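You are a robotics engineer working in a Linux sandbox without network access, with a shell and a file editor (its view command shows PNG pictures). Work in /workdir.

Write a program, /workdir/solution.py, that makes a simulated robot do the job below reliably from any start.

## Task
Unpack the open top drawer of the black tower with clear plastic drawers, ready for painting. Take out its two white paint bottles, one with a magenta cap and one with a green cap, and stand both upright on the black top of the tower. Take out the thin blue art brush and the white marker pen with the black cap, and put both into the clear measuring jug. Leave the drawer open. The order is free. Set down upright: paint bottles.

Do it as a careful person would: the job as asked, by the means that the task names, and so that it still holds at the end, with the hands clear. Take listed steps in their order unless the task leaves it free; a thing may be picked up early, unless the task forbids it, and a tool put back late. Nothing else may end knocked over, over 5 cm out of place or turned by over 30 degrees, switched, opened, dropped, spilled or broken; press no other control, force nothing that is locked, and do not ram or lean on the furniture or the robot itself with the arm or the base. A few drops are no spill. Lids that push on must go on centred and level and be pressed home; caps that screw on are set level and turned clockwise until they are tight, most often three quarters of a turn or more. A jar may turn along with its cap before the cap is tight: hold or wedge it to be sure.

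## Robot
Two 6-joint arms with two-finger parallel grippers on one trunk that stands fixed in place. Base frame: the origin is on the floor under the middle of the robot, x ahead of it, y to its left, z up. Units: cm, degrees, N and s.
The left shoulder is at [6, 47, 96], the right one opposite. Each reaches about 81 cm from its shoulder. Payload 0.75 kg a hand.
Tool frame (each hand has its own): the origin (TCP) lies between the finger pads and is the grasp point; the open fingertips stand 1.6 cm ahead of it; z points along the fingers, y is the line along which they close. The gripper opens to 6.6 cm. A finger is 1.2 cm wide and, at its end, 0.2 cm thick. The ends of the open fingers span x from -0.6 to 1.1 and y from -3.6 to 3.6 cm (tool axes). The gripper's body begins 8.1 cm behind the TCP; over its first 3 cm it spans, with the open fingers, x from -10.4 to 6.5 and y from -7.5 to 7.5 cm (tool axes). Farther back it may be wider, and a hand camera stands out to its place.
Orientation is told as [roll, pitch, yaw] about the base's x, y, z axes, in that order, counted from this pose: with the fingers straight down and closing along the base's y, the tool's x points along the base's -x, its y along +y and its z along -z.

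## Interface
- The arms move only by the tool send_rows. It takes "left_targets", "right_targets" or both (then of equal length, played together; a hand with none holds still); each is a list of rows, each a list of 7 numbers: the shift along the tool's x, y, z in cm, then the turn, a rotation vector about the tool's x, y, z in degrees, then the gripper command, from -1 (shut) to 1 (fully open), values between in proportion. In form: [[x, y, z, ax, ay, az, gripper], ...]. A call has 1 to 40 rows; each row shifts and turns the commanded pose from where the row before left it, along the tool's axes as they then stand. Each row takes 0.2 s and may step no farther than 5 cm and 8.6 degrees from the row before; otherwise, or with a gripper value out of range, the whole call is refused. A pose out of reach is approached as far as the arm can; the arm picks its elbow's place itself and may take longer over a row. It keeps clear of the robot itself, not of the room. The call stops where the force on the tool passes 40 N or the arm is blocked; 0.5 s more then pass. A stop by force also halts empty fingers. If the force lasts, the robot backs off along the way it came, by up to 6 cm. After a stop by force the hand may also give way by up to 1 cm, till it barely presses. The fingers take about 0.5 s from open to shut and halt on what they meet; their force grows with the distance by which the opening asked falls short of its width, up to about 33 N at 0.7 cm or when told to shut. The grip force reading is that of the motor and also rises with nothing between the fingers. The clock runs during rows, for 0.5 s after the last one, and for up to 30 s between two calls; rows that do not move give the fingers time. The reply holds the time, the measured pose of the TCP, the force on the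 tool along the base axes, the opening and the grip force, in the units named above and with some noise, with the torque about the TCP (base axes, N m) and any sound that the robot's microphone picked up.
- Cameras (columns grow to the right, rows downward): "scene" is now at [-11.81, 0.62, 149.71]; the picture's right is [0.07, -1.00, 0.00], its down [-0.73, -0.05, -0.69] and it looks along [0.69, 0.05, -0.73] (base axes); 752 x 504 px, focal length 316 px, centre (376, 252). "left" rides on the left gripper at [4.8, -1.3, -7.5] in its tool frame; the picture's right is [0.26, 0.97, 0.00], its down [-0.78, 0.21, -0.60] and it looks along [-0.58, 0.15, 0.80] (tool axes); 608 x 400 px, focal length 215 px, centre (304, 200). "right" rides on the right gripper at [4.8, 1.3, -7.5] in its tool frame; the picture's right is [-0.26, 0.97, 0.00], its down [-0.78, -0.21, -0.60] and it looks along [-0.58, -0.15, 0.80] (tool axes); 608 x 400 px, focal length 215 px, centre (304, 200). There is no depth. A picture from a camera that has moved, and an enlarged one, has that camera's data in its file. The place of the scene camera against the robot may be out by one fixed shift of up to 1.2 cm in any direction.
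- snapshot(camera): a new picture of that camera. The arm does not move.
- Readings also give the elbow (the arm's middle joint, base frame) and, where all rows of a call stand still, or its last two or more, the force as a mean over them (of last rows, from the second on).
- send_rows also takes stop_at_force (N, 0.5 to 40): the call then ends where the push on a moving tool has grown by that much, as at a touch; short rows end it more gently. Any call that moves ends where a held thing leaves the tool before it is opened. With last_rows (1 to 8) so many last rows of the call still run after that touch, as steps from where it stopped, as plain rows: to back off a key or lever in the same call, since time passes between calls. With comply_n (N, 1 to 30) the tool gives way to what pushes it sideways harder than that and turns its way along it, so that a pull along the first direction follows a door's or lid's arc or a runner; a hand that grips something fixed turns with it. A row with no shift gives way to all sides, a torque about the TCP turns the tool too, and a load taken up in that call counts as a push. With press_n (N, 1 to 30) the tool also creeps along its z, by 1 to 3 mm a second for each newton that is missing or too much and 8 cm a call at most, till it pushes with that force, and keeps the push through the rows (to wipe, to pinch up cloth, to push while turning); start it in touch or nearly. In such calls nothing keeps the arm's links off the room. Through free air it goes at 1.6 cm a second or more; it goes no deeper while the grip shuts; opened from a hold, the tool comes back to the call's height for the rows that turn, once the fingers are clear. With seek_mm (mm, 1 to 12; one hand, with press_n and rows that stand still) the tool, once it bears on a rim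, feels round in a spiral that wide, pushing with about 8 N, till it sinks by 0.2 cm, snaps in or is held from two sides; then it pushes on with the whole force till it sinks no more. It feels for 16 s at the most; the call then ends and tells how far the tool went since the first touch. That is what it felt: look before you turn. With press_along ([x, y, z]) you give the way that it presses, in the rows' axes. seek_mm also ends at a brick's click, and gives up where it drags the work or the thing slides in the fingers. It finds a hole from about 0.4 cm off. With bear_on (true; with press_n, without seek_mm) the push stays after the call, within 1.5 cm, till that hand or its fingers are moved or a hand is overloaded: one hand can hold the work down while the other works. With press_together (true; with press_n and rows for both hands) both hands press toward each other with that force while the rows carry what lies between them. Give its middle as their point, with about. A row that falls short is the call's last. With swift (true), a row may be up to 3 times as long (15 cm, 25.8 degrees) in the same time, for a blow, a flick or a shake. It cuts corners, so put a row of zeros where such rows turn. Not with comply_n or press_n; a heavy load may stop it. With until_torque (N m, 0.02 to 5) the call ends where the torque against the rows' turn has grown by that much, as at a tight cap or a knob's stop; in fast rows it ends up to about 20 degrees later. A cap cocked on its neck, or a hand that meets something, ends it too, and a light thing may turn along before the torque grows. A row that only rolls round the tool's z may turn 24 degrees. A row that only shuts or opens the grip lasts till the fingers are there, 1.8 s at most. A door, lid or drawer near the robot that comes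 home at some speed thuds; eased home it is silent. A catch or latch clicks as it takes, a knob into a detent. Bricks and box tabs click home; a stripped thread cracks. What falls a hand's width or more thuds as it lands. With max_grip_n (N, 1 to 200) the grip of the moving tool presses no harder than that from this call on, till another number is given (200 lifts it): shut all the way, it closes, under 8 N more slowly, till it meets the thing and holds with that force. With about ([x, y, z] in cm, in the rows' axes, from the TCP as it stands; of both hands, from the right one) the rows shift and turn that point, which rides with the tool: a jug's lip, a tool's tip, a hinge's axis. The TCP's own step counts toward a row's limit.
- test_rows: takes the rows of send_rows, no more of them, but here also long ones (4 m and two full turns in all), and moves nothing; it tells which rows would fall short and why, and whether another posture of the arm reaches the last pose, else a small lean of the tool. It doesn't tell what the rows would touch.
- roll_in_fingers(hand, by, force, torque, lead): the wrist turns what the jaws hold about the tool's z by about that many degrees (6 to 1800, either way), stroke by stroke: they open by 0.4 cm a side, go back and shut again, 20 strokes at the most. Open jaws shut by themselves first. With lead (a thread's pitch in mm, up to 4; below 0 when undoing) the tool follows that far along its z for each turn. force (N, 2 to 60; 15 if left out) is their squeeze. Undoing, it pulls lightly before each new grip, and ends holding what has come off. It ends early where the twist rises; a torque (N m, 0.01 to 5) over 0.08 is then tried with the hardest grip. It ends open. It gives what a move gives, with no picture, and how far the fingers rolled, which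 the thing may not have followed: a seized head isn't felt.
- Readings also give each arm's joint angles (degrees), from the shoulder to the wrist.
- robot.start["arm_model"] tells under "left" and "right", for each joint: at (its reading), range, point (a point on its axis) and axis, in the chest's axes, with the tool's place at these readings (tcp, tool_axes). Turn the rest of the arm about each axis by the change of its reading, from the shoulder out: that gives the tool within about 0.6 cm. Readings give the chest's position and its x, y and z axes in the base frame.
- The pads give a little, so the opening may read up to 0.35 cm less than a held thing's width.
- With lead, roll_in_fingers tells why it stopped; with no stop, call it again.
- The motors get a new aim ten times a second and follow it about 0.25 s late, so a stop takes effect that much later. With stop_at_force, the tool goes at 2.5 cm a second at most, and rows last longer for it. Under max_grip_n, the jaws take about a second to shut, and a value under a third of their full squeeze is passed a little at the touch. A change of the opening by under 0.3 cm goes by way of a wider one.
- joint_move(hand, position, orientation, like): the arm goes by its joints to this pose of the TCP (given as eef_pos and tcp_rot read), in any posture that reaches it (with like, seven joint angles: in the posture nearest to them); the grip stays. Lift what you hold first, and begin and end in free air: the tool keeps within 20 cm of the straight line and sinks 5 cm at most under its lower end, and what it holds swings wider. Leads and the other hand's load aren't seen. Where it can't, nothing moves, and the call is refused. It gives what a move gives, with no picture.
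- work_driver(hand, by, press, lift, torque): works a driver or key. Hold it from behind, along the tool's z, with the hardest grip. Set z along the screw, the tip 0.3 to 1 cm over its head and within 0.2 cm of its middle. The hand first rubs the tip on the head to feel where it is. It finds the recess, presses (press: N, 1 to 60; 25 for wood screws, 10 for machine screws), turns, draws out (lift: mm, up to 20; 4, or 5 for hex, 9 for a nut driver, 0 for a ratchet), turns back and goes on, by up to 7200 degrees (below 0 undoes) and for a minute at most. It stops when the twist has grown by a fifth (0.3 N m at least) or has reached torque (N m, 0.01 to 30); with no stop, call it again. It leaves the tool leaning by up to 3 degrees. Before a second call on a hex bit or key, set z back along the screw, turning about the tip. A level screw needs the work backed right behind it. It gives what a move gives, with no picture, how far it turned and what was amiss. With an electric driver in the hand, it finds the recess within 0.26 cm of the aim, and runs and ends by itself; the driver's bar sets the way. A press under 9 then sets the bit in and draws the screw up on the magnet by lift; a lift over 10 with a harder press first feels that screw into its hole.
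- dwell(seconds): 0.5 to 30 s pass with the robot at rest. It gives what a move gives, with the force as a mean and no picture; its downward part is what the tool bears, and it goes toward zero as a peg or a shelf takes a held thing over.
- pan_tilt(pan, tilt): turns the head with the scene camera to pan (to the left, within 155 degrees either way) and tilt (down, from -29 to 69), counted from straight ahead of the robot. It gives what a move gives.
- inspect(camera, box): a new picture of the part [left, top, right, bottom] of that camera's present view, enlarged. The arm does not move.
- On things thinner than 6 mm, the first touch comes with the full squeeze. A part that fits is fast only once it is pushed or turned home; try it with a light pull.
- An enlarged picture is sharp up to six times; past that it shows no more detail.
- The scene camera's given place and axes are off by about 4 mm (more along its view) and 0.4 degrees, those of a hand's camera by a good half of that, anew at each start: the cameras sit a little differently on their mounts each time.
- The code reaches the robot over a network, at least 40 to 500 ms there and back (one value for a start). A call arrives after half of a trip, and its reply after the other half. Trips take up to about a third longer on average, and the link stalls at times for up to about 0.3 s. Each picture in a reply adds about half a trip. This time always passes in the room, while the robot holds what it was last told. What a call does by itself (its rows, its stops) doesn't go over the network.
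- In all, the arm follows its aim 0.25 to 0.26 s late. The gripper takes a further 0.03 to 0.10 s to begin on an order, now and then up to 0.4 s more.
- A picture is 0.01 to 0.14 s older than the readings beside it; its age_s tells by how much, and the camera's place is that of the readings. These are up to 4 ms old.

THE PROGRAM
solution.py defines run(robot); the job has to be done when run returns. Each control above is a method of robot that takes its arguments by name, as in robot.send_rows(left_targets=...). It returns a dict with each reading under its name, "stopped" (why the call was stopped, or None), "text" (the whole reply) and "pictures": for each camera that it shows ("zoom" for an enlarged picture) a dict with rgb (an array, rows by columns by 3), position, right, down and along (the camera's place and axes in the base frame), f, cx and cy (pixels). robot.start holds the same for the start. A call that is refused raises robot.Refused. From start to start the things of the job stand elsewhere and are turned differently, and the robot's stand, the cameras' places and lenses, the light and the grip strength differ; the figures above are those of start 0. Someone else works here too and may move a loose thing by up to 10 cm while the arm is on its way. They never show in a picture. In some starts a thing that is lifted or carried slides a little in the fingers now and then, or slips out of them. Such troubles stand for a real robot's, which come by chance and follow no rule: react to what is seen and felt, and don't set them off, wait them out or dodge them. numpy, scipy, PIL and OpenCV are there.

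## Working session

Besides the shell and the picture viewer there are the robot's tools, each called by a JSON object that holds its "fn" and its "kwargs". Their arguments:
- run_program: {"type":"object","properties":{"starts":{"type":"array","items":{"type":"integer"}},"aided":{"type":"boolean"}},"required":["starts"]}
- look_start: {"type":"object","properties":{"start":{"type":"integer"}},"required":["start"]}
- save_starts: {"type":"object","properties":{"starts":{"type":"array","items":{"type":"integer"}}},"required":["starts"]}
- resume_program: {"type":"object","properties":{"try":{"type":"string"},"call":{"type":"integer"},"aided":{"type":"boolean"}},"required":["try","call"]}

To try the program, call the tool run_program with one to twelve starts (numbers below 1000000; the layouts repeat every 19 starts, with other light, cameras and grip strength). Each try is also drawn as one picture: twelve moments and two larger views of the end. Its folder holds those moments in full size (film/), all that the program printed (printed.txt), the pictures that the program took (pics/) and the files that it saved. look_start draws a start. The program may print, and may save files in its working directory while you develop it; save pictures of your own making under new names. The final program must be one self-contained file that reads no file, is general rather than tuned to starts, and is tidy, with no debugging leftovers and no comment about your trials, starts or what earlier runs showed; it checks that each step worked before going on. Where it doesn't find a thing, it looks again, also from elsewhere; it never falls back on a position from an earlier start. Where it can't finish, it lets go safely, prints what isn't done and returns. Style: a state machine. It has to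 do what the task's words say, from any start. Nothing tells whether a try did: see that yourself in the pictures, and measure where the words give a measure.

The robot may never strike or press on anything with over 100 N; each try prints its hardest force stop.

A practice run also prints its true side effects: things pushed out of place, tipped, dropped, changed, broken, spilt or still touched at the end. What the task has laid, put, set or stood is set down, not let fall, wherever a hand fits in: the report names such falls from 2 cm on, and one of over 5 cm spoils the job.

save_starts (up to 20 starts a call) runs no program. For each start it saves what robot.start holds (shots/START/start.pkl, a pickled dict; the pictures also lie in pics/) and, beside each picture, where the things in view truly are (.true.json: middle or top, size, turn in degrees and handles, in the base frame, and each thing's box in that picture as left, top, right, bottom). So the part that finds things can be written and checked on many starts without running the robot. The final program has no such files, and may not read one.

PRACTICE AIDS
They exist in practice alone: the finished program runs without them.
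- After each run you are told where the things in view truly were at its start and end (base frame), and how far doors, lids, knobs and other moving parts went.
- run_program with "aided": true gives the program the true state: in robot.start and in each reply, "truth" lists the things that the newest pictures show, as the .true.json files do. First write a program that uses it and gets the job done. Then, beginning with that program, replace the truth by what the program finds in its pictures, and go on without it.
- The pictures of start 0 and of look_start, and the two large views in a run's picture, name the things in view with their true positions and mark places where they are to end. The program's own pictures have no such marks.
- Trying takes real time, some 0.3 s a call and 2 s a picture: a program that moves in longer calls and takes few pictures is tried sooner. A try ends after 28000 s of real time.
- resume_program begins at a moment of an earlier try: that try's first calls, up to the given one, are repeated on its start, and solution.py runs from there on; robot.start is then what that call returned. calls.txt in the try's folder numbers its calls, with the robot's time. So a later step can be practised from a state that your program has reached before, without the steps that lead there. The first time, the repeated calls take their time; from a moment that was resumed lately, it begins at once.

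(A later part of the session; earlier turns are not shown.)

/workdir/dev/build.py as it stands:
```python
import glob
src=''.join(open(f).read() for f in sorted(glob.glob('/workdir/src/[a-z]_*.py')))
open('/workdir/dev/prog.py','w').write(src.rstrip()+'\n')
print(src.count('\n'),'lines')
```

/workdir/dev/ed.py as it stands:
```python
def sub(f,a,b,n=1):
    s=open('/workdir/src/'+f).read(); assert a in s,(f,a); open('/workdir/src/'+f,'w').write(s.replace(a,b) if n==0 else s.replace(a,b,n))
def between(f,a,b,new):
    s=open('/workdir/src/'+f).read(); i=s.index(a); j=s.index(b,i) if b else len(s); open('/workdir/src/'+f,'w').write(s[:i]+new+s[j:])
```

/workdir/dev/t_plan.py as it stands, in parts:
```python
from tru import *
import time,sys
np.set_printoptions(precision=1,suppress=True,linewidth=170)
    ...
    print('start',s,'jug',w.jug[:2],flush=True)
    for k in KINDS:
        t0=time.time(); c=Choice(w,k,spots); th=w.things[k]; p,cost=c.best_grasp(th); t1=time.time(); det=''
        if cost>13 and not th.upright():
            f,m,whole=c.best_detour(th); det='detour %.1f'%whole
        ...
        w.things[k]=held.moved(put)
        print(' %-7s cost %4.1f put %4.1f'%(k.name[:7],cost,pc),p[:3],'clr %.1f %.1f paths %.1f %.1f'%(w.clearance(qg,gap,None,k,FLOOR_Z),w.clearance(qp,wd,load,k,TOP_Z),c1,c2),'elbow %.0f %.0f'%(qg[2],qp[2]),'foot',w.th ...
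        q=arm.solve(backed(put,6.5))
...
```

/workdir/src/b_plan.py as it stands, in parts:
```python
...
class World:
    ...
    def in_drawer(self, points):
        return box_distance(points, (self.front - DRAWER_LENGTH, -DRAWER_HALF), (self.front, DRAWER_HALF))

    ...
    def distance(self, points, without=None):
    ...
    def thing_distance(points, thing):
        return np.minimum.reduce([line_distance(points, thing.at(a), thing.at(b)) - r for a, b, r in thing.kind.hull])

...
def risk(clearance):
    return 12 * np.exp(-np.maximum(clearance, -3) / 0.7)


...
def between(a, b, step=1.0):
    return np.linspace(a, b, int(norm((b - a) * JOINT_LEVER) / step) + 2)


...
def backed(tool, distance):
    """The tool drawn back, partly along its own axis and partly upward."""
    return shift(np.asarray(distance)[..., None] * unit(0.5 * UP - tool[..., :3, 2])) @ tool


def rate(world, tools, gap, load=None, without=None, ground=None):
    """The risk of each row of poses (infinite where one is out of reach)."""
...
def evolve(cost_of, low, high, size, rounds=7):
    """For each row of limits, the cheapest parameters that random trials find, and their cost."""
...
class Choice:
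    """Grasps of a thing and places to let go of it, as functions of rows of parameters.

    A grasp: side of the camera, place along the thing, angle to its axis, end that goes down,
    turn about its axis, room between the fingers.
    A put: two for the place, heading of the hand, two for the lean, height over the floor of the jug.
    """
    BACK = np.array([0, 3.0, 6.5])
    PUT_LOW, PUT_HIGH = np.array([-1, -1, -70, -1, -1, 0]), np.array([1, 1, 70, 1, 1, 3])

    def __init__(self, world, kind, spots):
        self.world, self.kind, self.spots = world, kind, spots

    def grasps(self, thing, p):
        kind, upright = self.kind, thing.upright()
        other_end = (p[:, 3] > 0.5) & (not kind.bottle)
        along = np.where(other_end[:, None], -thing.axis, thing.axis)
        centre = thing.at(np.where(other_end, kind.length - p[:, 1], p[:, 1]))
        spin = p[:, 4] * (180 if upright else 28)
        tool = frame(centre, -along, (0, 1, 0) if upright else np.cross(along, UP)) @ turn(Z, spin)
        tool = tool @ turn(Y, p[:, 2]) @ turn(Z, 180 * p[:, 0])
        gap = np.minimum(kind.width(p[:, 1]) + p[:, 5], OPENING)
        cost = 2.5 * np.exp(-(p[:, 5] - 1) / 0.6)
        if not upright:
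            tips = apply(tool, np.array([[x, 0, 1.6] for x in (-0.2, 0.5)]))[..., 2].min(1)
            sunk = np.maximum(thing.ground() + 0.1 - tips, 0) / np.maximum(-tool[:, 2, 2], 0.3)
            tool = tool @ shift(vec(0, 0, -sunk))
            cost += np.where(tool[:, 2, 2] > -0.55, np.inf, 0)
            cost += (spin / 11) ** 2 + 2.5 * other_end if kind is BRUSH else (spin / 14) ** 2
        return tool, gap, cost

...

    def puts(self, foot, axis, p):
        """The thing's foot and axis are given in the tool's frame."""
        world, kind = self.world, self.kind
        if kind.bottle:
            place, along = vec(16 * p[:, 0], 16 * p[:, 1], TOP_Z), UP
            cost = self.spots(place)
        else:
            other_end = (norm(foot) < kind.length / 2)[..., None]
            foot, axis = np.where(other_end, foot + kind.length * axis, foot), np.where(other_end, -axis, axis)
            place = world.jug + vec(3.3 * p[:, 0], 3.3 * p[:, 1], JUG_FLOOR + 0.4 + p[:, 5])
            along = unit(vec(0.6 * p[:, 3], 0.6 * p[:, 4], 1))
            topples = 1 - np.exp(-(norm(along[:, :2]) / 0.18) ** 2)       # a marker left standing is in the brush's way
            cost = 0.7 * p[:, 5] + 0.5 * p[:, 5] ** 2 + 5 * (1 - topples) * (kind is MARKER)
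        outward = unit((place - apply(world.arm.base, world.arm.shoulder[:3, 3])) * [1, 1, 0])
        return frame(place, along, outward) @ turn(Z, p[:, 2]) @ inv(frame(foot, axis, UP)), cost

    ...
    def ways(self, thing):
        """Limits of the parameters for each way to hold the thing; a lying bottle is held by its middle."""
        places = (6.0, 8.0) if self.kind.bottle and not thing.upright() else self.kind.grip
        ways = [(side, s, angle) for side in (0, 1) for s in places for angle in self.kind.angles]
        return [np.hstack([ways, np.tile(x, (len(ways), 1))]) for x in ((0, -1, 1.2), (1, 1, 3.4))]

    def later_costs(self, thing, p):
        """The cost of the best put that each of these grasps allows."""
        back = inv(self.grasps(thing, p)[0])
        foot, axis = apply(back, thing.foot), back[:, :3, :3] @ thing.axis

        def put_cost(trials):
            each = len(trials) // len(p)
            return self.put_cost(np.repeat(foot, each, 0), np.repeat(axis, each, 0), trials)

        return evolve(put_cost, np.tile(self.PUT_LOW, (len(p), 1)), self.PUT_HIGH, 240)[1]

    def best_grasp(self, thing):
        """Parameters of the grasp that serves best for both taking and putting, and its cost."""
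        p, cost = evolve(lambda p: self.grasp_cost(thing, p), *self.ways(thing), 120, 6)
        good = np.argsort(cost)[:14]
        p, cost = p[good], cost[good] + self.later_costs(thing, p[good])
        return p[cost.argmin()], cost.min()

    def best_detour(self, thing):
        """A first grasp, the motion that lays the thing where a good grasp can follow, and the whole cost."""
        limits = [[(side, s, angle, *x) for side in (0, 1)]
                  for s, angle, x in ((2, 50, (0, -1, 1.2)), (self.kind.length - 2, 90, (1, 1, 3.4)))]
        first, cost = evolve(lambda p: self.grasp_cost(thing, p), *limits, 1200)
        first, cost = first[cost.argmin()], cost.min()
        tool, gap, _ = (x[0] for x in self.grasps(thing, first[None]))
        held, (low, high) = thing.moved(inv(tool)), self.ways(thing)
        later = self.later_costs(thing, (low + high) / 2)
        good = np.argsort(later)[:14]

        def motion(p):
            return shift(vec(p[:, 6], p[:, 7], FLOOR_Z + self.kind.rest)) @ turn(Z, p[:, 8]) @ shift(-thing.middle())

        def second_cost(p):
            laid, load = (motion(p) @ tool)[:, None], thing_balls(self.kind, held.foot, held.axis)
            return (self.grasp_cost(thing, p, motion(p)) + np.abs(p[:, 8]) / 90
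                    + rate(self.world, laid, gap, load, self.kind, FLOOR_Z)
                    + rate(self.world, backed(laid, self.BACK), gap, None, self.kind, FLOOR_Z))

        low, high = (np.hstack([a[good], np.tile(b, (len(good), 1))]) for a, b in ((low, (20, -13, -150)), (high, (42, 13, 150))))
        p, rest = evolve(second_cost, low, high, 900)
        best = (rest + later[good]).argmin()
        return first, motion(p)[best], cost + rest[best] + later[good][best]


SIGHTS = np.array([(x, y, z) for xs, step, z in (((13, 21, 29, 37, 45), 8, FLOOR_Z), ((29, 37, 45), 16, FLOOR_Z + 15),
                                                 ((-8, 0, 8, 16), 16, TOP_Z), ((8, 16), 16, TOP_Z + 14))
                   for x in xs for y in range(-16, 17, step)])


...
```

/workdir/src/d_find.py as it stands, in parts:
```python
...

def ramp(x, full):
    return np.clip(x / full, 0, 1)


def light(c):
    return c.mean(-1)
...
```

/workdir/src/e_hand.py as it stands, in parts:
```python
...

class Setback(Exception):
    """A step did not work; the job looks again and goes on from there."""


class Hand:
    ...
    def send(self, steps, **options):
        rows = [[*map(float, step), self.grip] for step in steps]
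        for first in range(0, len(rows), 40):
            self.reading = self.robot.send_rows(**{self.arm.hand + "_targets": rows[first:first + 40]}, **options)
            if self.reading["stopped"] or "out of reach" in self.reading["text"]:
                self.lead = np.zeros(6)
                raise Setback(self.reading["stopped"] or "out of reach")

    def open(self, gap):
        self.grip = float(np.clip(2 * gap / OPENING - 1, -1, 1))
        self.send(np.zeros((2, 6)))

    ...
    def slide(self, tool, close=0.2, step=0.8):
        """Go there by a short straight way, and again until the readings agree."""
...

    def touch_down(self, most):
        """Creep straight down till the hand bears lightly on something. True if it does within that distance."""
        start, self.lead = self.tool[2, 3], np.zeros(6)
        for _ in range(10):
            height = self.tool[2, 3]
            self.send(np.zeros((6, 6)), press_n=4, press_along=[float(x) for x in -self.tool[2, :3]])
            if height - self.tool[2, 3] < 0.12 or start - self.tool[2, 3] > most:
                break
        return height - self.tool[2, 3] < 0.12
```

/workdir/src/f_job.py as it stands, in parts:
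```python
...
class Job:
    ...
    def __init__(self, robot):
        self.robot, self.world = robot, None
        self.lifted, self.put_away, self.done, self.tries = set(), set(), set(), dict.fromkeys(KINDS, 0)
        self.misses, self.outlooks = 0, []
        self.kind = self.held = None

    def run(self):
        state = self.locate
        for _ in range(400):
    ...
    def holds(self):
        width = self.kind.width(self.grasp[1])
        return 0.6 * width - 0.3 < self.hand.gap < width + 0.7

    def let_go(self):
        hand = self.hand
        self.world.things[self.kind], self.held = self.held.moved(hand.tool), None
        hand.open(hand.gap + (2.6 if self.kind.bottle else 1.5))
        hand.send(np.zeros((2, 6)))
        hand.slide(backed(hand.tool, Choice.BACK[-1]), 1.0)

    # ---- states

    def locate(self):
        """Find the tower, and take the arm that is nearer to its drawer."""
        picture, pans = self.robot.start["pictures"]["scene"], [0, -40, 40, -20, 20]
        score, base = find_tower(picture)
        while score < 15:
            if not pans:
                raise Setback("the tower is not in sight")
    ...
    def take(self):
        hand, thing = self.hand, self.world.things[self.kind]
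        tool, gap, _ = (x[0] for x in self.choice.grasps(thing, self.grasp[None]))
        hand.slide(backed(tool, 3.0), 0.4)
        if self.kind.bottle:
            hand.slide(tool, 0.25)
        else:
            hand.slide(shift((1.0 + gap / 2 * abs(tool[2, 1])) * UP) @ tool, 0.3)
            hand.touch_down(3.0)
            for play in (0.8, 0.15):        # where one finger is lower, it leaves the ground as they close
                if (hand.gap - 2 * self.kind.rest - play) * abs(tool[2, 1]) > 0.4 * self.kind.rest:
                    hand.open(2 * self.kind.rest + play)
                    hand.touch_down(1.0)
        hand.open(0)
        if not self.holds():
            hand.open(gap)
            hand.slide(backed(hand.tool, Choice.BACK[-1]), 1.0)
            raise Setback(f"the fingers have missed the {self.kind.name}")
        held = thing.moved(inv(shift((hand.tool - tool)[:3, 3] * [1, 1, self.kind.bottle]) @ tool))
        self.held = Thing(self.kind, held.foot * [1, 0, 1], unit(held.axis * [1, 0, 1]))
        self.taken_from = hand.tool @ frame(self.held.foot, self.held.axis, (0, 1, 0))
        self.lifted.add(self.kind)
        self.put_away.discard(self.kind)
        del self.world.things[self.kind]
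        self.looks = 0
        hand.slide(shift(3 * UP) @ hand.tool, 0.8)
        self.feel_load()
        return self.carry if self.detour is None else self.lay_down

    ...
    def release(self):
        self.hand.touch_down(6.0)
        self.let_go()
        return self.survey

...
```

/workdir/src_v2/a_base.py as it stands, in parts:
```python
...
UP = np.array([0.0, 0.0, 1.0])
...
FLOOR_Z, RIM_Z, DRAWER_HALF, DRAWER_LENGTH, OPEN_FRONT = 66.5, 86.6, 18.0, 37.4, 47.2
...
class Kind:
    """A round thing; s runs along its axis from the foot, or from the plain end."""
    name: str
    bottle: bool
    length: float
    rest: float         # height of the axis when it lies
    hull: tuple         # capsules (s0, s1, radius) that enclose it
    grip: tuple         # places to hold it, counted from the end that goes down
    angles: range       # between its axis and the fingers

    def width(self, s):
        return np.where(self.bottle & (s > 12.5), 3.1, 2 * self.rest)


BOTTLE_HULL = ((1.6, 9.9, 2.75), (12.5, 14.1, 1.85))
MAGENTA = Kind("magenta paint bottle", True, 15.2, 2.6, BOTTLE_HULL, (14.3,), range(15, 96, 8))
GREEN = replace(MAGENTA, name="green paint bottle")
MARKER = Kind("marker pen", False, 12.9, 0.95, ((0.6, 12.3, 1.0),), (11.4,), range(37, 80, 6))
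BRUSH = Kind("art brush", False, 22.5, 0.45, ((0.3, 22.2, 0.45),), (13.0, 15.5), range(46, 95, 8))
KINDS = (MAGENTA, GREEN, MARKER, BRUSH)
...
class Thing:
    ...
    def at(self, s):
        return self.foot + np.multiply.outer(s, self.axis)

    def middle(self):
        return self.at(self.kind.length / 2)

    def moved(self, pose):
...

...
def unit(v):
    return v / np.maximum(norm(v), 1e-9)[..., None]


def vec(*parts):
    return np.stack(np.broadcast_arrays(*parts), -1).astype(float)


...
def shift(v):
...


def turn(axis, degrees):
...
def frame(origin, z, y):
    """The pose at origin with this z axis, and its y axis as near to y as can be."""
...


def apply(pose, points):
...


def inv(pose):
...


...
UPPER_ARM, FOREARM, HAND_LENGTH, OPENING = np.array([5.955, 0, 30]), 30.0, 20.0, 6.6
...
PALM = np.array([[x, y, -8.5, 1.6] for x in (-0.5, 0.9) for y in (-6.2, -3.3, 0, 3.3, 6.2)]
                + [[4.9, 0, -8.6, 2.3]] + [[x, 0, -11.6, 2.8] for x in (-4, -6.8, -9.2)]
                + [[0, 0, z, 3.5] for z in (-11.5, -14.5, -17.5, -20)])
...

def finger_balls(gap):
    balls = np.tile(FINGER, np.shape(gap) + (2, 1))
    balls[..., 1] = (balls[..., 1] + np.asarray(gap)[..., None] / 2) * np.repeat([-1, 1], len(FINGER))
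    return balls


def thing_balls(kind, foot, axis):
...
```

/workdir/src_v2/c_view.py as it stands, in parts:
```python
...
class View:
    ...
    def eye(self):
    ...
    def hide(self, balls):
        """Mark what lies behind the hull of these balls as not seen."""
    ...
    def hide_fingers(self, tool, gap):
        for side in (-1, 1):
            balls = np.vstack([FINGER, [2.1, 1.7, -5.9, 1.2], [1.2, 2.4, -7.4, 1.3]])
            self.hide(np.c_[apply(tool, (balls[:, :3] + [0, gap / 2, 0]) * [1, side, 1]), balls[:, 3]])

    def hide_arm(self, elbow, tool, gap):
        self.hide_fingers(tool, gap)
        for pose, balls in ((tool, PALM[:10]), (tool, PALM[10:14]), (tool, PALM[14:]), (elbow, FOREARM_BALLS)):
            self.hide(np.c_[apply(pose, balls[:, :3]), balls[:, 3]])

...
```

```bash
cd /workdir/dev; cp -r ../src ../src_v3; cat > /tmp/e.py <<'E'
import sys; sys.path.insert(0,'/workdir/dev')
from ed import *
between('e_hand.py',"    def touch_down(self, most):",None,'''    def touch_down(self, most):
        """Creep straight down till the hand touches, then ease off. True if it touches within that distance.

        A finger that still bore on the drawer's floor would drag the drawer along as it moves.
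        """
        start = self.tool[2, 3]
        self.slide(shift(-0.3 * UP) @ self.tool, np.inf)
        for _ in range(12):
            height = self.tool[2, 3]
            self.send(np.zeros((6, 6)), press_n=2.5, press_along=[float(x) for x in -self.tool[2, :3]])
            touches = height - self.tool[2, 3] < 0.1
            if touches or start - self.tool[2, 3] > most:
                break
        ease = np.clip(self.reading[self.arm.hand + "_force"][2] / STIFFNESS, 0.4, 0.85)
        self.send([[*(ease * self.tool[2, :3]), 0, 0, 0], np.zeros(6)])
        self.lead = np.zeros(6)
        return touches

''')
sub('e_hand.py','class Setback','STIFFNESS = 17.0        # of the arm, in N for a cm up or down\n\n\nclass Setback')
f='b_plan.py'
sub(f,"""    turn about its axis, room between the fingers.
""","""    turn about its axis, room between the fingers, swing of a lying stick as the fingers close.
""")
between(f,"    def grasps(self, thing, p):","    def puts(self",'''    def squared(self, thing, p):
        """Foot and axis of the thing, and the place that is held, once the fingers have closed on it."""
        kind = self.kind
        s = np.where((p[:, 3] > 0.5) & (not kind.bottle), kind.length - p[:, 1], p[:, 1])
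        axis = turn(Z, kind.swing * p[:, 6])[:, :3, :3] @ thing.axis
        return thing.at(s) - s[:, None] * axis, axis, thing.at(s)

    def grasps(self, thing, p):
        kind, upright = self.kind, thing.upright()
        other_end, (_, axis, centre) = (p[:, 3] > 0.5) & (not kind.bottle), self.squared(thing, p)
        along = np.where(other_end[:, None], -axis, axis)
        spin, swing = p[:, 4] * (180 if upright else 28), kind.swing * p[:, 6]
        tool = frame(centre, -along, (0, 1, 0) if upright else np.cross(along, UP)) @ turn(Z, spin)
        tool = tool @ turn(Y, p[:, 2]) @ turn(Z, 180 * p[:, 0])
        gap = np.minimum(kind.width(p[:, 1]) + p[:, 5] + np.abs(swing) / 30, OPENING)
        cost = 2.5 * np.exp(-(p[:, 5] - 1) / 0.6) + (swing / 20) ** 2
        if not upright:
            tips = apply(tool, np.array([[x, 0, 1.6] for x in (-0.2, 0.5)]))[..., 2].min(1)
            sunk = np.maximum(thing.ground() + 0.1 - tips, 0) / np.maximum(-tool[:, 2, 2], 0.3)
            tool = tool @ shift(vec(0, 0, -sunk))
            cost += np.where(tool[:, 2, 2] > -0.55, np.inf, 0)
            cost += (spin / 8) ** 2 + 2.5 * other_end if kind is BRUSH else (spin / 14) ** 2
        return tool, gap, cost

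    def held(self, thing, p):
        """Foot and axis of the thing in the tool's frame."""
        back, (foot, axis, _) = inv(self.grasps(thing, p)[0]), self.squared(thing, p)
        return apply(back, foot[:, None])[:, 0], (back[:, :3, :3] @ axis[..., None])[..., 0]

    def crowding(self, balls):
        """The risk that these balls come down on another thing."""
        return sum(risk((self.world.thing_distance(balls[..., :3], other) - balls[..., 3]).min(-1))
                   for other in self.world.things.values() if other.kind is not self.kind)

    def grasp_cost(self, thing, p, motion=np.eye(4)):
        """With motion, for the thing as it will lie in the drawer after that."""
        world, (tool, gap, cost) = self.world, self.grasps(thing, p)
        cost += risk((world.thing_distance(apply(tool, PALM[:, :3]), thing) - PALM[:, 3]).min(1))
        tool, ground = motion @ tool, thing.ground() if motion.ndim == 2 else FLOOR_Z
        if not thing.upright():
            swung = moved_balls(motion, thing_balls(self.kind, *self.squared(thing, p)[:2]))
            walls = 30 * ramp(world.in_drawer(swung[..., :3]).max(1) + 1, 3)
            cost += np.abs(p[:, 6]) * (walls + self.crowding(swung)) + self.crowding(moved_balls(tool, finger_balls(gap)))
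        poses = np.concatenate([shift(3 * UP) @ tool[:, None], backed(tool[:, None], self.BACK)], 1)
        return cost + rate(world, poses, gap, None, self.kind, ground)

''')
sub(f,"((0, -1, 1.2), (1, 1, 3.4))]\n","self.FREE]\n")
sub(f,"    PUT_LOW,","    FREE = (0, -1, 1.2, -1), (1, 1, 3.4, 1)\n    PUT_LOW,")
sub(f,"""        back = inv(self.grasps(thing, p)[0])
        foot, axis = apply(back, thing.foot), back[:, :3, :3] @ thing.axis
""","""        foot, axis = self.held(thing, p)
""")
sub(f,"*self.ways(thing), 120, 6)","*self.ways(thing), 160, 7)")
between(f,"        limits = [[(side, s, angle, *x)","SIGHTS =",'''        limits = [[(side, s, angle, *x) for side in (0, 1)]
                  for s, angle, x in zip((2, self.kind.length - 2), (50, 90), self.FREE)]
        first, cost = evolve(lambda p: self.grasp_cost(thing, p), *limits, 1200)
        first, cost = first[[cost.argmin()]], cost.min()
        tool, gap, _ = (x[0] for x in self.grasps(thing, first))
        held = Thing(self.kind, *(x[0] for x in self.held(thing, first)))
        thing, load = held.moved(tool), thing_balls(self.kind, held.foot, held.axis)
        low, high = self.ways(thing)
        later = self.later_costs(thing, (low + high) / 2)
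        good = np.argsort(later)[:14]

        def motion(p):
            return shift(vec(p[:, 7], p[:, 8], FLOOR_Z + self.kind.rest)) @ turn(Z, p[:, 9]) @ shift(-thing.middle())

        def second_cost(p):
            laid = motion(p) @ tool
            return (self.grasp_cost(thing, p, motion(p)) + np.abs(p[:, 9]) / 90
                    + self.crowding(moved_balls(laid, load + [0, 0, 0, 1]))
                    + rate(self.world, laid[:, None], gap, load, self.kind, FLOOR_Z)
                    + rate(self.world, backed(laid[:, None], self.BACK), gap, None, self.kind, FLOOR_Z))

        low, high = (np.hstack([a[good], np.tile(b, (len(good), 1))]) for a, b in ((low, (20, -13, -150)), (high, (42, 13, 150))))
        p, rest = evolve(second_cost, low, high, 900)
        best = (rest + later[good]).argmin()
        return first[0], motion(p)[best], cost + rest[best] + later[good][best]


''')
f='a_base.py'
sub(f,"    angles: range       # between its axis and the fingers\n","    angles: range       # between its axis and the fingers\n    swing: float        # how far the closing fingers may turn it where it lies\n")
sub(f,"range(15, 96, 8))","range(15, 96, 8), 0)"); sub(f,"range(37, 80, 6))","range(37, 80, 6), 0)"); sub(f,"range(46, 95, 8))","range(46, 95, 8), 45)")
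sub(f,"def finger_balls(gap):","""def moved_balls(pose, balls):
    centres = apply(pose, balls[..., :3])
    return np.concatenate([centres, np.broadcast_to(balls[..., 3:], centres.shape[:-1] + (1,))], -1)


def finger_balls(gap):""")
sub(f,"def vec(*parts):","def ramp(x, full):\n    return np.clip(x / full, 0, 1)\n\n\ndef vec(*parts):")
sub('d_find.py',"def ramp(x, full):\n    return np.clip(x / full, 0, 1)\n\n\n","")
sub('c_view.py',"self.hide(np.c_[apply(pose, balls[:, :3]), balls[:, 3]])","self.hide(moved_balls(pose, balls))")
sub('c_view.py',"self.hide(np.c_[apply(tool, (balls[:, :3] + [0, gap / 2, 0]) * [1, side, 1]), balls[:, 3]])","self.hide(moved_balls(tool, (balls + [0, gap / 2, 0, 0]) * [1, side, 1, 1]))")
f='f_job.py'
sub(f,"""        if not self.holds():
            hand.open(gap)
            hand.slide(backed(hand.tool, Choice.BACK[-1]), 1.0)
            raise Setback(f"the fingers have missed the {self.kind.name}")
        held = thing.moved(inv(shift((hand.tool - tool)[:3, 3] * [1, 1, self.kind.bottle]) @ tool))
        self.held = Thing(self.kind, held.foot * [1, 0, 1], unit(held.axis * [1, 0, 1]))
""","""        if not self.holds():
            self.back_off()
            raise Setback(f"the fingers have missed the {self.kind.name}")
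        foot, axis = (x[0] for x in self.choice.held(thing, self.grasp[None]))
        foot = foot - ((hand.tool - tool)[:3, 3] * [1, 1, self.kind.bottle]) @ tool[:3, :3]
        self.held = Thing(self.kind, foot * [1, 0, 1], unit(axis * [1, 0, 1]))
""")
between(f,"    def let_go(self):","    # ---- states",'''    def loosen(self):
        """Open the fingers a little if anything is between them."""
        if self.hand.gap > 0.2:
            self.hand.open(self.hand.gap + (2.6 if self.kind.bottle else 1.5))
            self.hand.send(np.zeros((2, 6)))

    def back_off(self):
        self.loosen()
        self.hand.slide(backed(self.hand.tool, Choice.BACK[-1]), 1.0)

    def let_go(self):
        self.world.things[self.kind], self.held = self.held.moved(self.hand.tool), None
        self.back_off()

''')
sub(f,"""        self.hand.touch_down(6.0)
        self.let_go()
""","""        hand = self.hand
        hand.touch_down(6.0)
        if not self.kind.bottle:        # room for the lower finger as it opens
            hand.slide(shift((0.2 + 0.8 * abs(hand.tool[2, 1])) * UP) @ hand.tool, np.inf)
        self.let_go()
""")
sub(f,"""        self.held = None
        return self.survey if""","""        self.held = None
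        if self.hand.grip == -1:
            self.loosen()
        return self.survey if""")
E
python3 /tmp/e.py && python3 build.py; grep -n "held=th.moved\|th.moved(m)" t_plan.py; cat tru.py
```

```text
1519 lines
17:            if whole+4<cost: th=th.moved(m); w.things[k]=th; p,c2=c.best_grasp(th); det+=' then %.1f'%c2
18:        tool,gap,_=[x[0] for x in c.grasps(th,p[None])]; held=th.moved(inv(tool)); foot,axis=held.foot,held.axis
import json,numpy as np
from prog import *
def base_of(start):
    o,a=((55,-48.3,0),90) if start%19==1 else ((66,-2.3,0),135)
    return inv(shift(o)@turn(Z,a))
def from_truth(L,B):
    out={};jug=None
    for t in L:
        if 'centre' not in t: continue
        c=apply(B,np.array(t['centre'],float)); d=B[:3,:3]@polar(1,t['yaw']); n=t['name']
        if 'bottle' in n and t['tilt']<30:
            k=MAGENTA if 'magenta' in n else GREEN; out[k]=Thing(k,c-7.4*UP,UP)
        elif 'brush' in n: out[BRUSH]=Thing(BRUSH,c-11.25*d-0.05*UP,d)
        elif 'marker' in n:
            d=np.cross(UP,d); out[MARKER]=Thing(MARKER,c-5.95*d,d)
        elif 'jug' in n: jug=(np.r_[(c-1.5*d)[:2],88.],np.degrees(np.arctan2(d[1],d[0])))
    return out,jug
def layout(s):
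    L=sum([json.load(open(f'/workdir/shots/{s%19}/pics/000_{c}.true.json'))['things'] for c in ('scene','left','right')],[])
    return from_truth(L,base_of(s))
```

```bash
cd /workdir/dev; python3 - <<'E'
s=open('t_plan.py').read()
s=s.replace("if whole+4<cost: th=th.moved(m);","det+=' %s'%f\n            if whole+4<cost: th=Thing(k,*[x[0] for x in c.squared(th,f[None])[:2]]).moved(m);")
s=s.replace("held=th.moved(inv(tool));","held=Thing(k,*[x[0] for x in c.held(th,p[None])]);")
s=s.replace("p[:3],'clr","p,'t %.0f'%(t1-t0),'clr")
s=s.replace("    for k in KINDS:\n","    for k in KINDS:\n        if k.bottle and 'ONLY' in os.environ: del w.things[k]; continue\n").replace("import time,sys","import time,sys,os")
open('t_plan.py','w').write(s)
E
(ONLY=1 python3 t_plan.py 11 12 13 17 1 2 7 0 3 ) > /tmp/o1 2>&1 & (ONLY=1 python3 t_plan.py 4 5 6 8 9 10 14 15 16 18) > /tmp/o2 2>&1; wait; cat /tmp/o1 /tmp/o2 | grep -v "^start" | cut -c1-220
```

```text
 marker  cost 12.3 put 11.1 [ 0.  11.4 67.   0.6 -0.3  3.4 -0.2] t 2 clr 2.1 1.7 paths 3.0 1.9 elbow 94 57 foot [  8.4   9.7 104.2] h 2.7 
 art bru cost 16.6 put  1.7 [ 0.  15.5 62.   0.3 -0.   3.4 -0. ] t 2 clr 2.9 2.3 paths 4.2 2.6 elbow 99 69 foot [11.8 10.6 89.2] h 0.2 detour 9.6 [ 1.   2.6 54.   0.2 -0.3  3.2 -0.8] then 1.8
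 marker  cost 16.4 put 14.9 [ 0.  11.4 73.   0.8 -0.3  3.4  0.5] t 2 clr 2.1 1.2 paths 3.0 2.0 elbow 96 54 foot [  6.5  -1.7 104.5] h 3.0 detour 16.6 [ 1.   5.9 90.   0.7 -0.3  3.4 -0.7]
 art bru cost  8.4 put  2.6 [ 1.  15.5 54.   0.9 -0.3  2.8 -0.5] t 2 clr 2.3 2.1 paths 1.9 0.8 elbow 71 65 foot [ 10.4  -0.7 112. ] h 0.5 
 marker  cost 10.9 put  9.8 [ 0.  11.4 61.   0.7 -0.3  3.4  1. ] t 2 clr 2.1 1.5 paths 2.9 1.9 elbow 92 55 foot [  9.5   7.7 103.5] h 1.9 
 art bru cost 14.5 put  1.7 [ 0.  15.5 70.   0.  -0.   3.4 -0. ] t 2 clr 3.0 2.3 paths 4.6 2.6 elbow 98 69 foot [13.   7.8 89. ] h 0.0 detour 9.4 [ 1.   6.4 51.3  0.2  0.3  3.   0.6] then 1.6
 marker  cost 14.4 put 13.3 [ 0.  11.4 73.   0.5 -0.3  3.4  0.6] t 2 clr 2.1 1.4 paths 3.0 2.0 elbow 96 56 foot [  6.9   2.8 104.4] h 3.0 detour 14.4 [ 1.   5.2 89.9  0.7 -0.3  3.4  0.5]
 art bru cost  5.2 put  2.2 [ 1.  15.5 54.   0.3 -0.3  3.1 -0.2] t 2 clr 2.3 2.2 paths 1.6 0.3 elbow 73 65 foot [ 9.5  2.4 89.2] h 0.2 
 marker  cost 227.7 put  8.7 [ 0.  11.4 73.   0.2  0.2  3.4  0.3] t 2 clr 1.6 1.2 paths 3.5 1.8 elbow 69 105 foot [ 8.2 11.  91.3] h 2.3 detour 16.6 [ 0.   7.4 85.5  0.   0.3  3.2 -0. ] then 10.3
 art bru cost  7.2 put  2.1 [ 0.  15.5 78.   0.1  0.4  3.3  0.5] t 2 clr 2.9 2.1 paths 4.0 2.4 elbow 55 106 foot [ 7.9 10.3 89.2] h 0.2 
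 marker  cost  9.5 put  8.2 [ 0.  11.4 61.   0.6 -0.3  3.4  0.4] t 2 clr 2.1 1.5 paths 2.9 1.9 elbow 92 58 foot [ 11.    7.3 103.1] h 1.7 
 art bru cost  1.9 put  1.8 [ 1.  15.5 62.   0.2  0.1  3.   0. ] t 2 clr 2.7 2.2 paths 2.8 -0.1 elbow 86 72 foot [14.8  7.7 89.2] h 0.2 
 marker  cost 14.9 put 14.3 [ 0.  11.4 73.   0.7 -0.3  3.4  0.4] t 2 clr 2.1 1.3 paths 3.0 2.0 elbow 96 54 foot [  6.2   3.2 104.4] h 3.0 detour 16.0 [ 1.   6.  90.   0.7 -0.3  3.4 -0.8]
 art bru cost  5.5 put  2.7 [ 0.  15.5 70.   0.9 -0.   3.4  0. ] t 2 clr 2.8 2.1 paths 3.0 2.2 elbow 92 64 foot [  6.9   3.5 111.6] h 0.3 
 marker  cost 11.1 put 10.2 [ 0.  11.4 67.   0.5 -0.3  3.4  0.2] t 2 clr 2.1 1.5 paths 2.9 1.9 elbow 94 57 foot [ 10.8  -8.  103.7] h 2.4 
 art bru cost  2.7 put  2.4 [ 0.  15.5 78.   0.2  0.   3.3 -0. ] t 2 clr 2.5 2.1 paths 3.0 2.3 elbow 102 68 foot [14.2 -6.2 89.4] h 0.4 
 marker  cost 12.6 put 11.2 [ 0.  11.4 61.   0.8 -0.3  3.1 -0.4] t 1 clr 2.0 1.4 paths 2.7 1.8 elbow 93 54 foot [  9.1  -0.5 103.6] h 2.0 
 art bru cost  4.5 put  1.6 [ 0.  15.5 54.   0.8  0.   3.4  0.1] t 1 clr 2.7 2.3 paths 4.9 2.4 elbow 100 70 foot [ 11.9   0.2 111.6] h 0.1 
 marker  cost 14.0 put  9.9 [ 0.  11.4 61.   1.  -0.3  1.6  0. ] t 2 clr 1.9 1.6 paths 2.5 1.8 elbow 93 55 foot [ 11.9 -10.3 103.7] h 2.1 detour 14.3 [ 1.   4.9 89.5  0.8 -0.3  3.4  0. ]
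 art bru cost  2.0 put  1.5 [ 0.  15.5 62.   0.3 -0.1  3.4 -0.2] t 3 clr 2.9 2.4 paths 3.8 2.3 elbow 101 69 foot [ 14.2 -10.4  89. ] h 0.0 
 marker  cost 14.2 put 13.2 [ 0.  11.4 73.   0.7 -0.3  3.4 -0.9] t 2 clr 2.1 1.3 paths 3.0 2.0 elbow 96 55 foot [  6.7   4.2 104.4] h 3.0 detour 15.0 [ 1.   6.5 90.   0.5 -0.3  3.4  0.9]
 art bru cost  3.8 put  2.3 [ 0.  15.5 46.   0.   0.1  2.8  0.3] t 2 clr 1.7 2.2 paths 2.1 0.0 elbow 103 69 foot [ 8.7  4.5 89.4] h 0.4 
 marker  cost 13.0 put 12.1 [ 0.  11.4 73.   0.8 -0.3  3.4  0.3] t 2 clr 2.1 1.4 paths 3.0 2.0 elbow 96 56 foot [  7.6   0.7 104.2] h 2.9 
 art bru cost  5.5 put  2.7 [ 0.  15.5 78.   0.9  0.   3.4  0. ] t 3 clr 2.8 2.1 paths 4.1 2.5 elbow 100 65 foot [  6.5   2.1 111.4] h 0.5 
 marker  cost 23.3 put 16.1 [ 0.  11.4 67.   0.8 -0.2  1.4  0. ] t 2 clr 1.5 1.3 paths 2.0 1.5 elbow 98 53 foot [  6.3   8.7 104.7] h 3.0 detour 20.7 [ 1.   5.1 88.9  0.5 -0.3  3.4 -0. ]
 art bru cost  3.9 put  2.8 [ 0.  15.5 70.   0.  -0.1  3.4 -0.2] t 2 clr 2.8 2.0 paths 3.4 1.8 elbow 99 69 foot [ 8.7  9.4 89.6] h 0.6 
 marker  cost 13.8 put 12.3 [ 0.  11.4 73.   0.9 -0.3  2.5 -0.2] t 2 clr 1.9 1.3 paths 2.6 1.8 elbow 98 57 foot [  7.6   8.2 104.1] h 2.8 detour 16.9 [ 1.  10.9 84.6  1.  -0.3  2.4 -0. ]
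 art bru cost  3.8 put  3.7 [ 0.  15.5 86.   0.4 -0.   3.4  0. ] t 3 clr 2.7 1.8 paths 3.0 2.4 elbow 95 66 foot [11.9  7.  89.9] h 0.9 
 marker  cost 16.3 put 15.2 [ 0.  11.4 73.   0.7 -0.3  3.4 -1. ] t 2 clr 2.1 1.1 paths 3.0 2.0 elbow 96 54 foot [  6.4  -2.  104.5] h 3.0 detour 17.6 [ 1.   7.4 90.   0.9 -0.3  3.4 -0.1]
 art bru cost  5.7 put  2.3 [ 0.  15.5 62.   0.5 -0.1  3.4 -0.2] t 2 clr 2.9 2.1 paths 2.8 0.3 elbow 76 66 foot [  8.9  -1.4 111.7] h 0.2 
 marker  cost 13.2 put 11.5 [ 0.  11.4 67.   0.7 -0.3  3.4 -0.5] t 2 clr 2.1 1.4 paths 2.9 1.9 elbow 94 54 foot [  8.    4.4 103.7] h 2.3 detour 13.3 [ 1.   6.5 90.   1.  -0.3  3.4  0.9]
 art bru cost  2.5 put  2.0 [ 1.  15.5 54.   0.2  0.   3.4  0.2] t 2 clr 2.3 2.3 paths 2.4 1.6 elbow 82 67 foot [10.9  5.3 89.2] h 0.2 
 marker  cost 12.0 put 10.9 [ 0.  11.4 67.   0.8 -0.3  3.4 -0.8] t 2 clr 2.1 1.6 paths 2.9 1.9 elbow 94 56 foot [  8.7  10.6 103.9] h 2.5 
 art bru cost  4.7 put  1.8 [ 1.  15.5 54.   0.7  0.   3.4  0. ] t 2 clr 2.3 2.3 paths 2.3 0.4 elbow 97 68 foot [ 11.4  10.  111.6] h 0.1 
 marker  cost 14.5 put 13.4 [ 0.  11.4 73.   0.6 -0.3  3.   0.9] t 1 clr 2.1 1.3 paths 2.9 1.9 elbow 97 54 foot [  9.1 -11.8 104.4] h 3.0 detour 15.9 [ 0.   8.  90.   0.2  0.3  3.4  0.1]
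 art bru cost  3.1 put  2.2 [ 0.  15.5 54.   0.   0.   3.4  0.3] t 2 clr 2.7 2.2 paths 4.3 1.2 elbow 100 69 foot [ 12.1 -11.2  89.3] h 0.3 
 marker  cost  9.7 put  8.2 [ 0.  11.4 61.   1.  -0.3  3.4 -0. ] t 1 clr 2.0 1.6 paths 2.8 1.9 elbow 92 58 foot [ 10.8   9.1 103.3] h 1.8 
 art bru cost  4.9 put  1.3 [ 0.  15.5 54.   0.  -0.3  2.  -0.3] t 2 clr 1.5 2.5 paths 2.9 0.2 elbow 107 72 foot [12.3 10.  89. ] h 0.0 
```

```bash
cd /workdir/dev; cat > /tmp/e.py <<'E'
import sys; sys.path.insert(0,'/workdir/dev')
from ed import *
f='b_plan.py'
sub(f,"""            cost += np.abs(p[:, 6]) * (walls + self.crowding(swung)) + self.crowding(moved_balls(tool, finger_balls(gap)))
""","""            cost += np.abs(self.kind.swing * p[:, 6]) / 45 * (walls + self.crowding(swung))
            cost += 0.5 * self.crowding(moved_balls(tool, finger_balls(gap)))
""")
E
python3 /tmp/e.py && python3 build.py; cat ../solution.py
```

```text
1520 lines
import sys
sys.path.insert(0,'/workdir/dev')
import wrap
def run(robot):
    wrap.go(robot)
```

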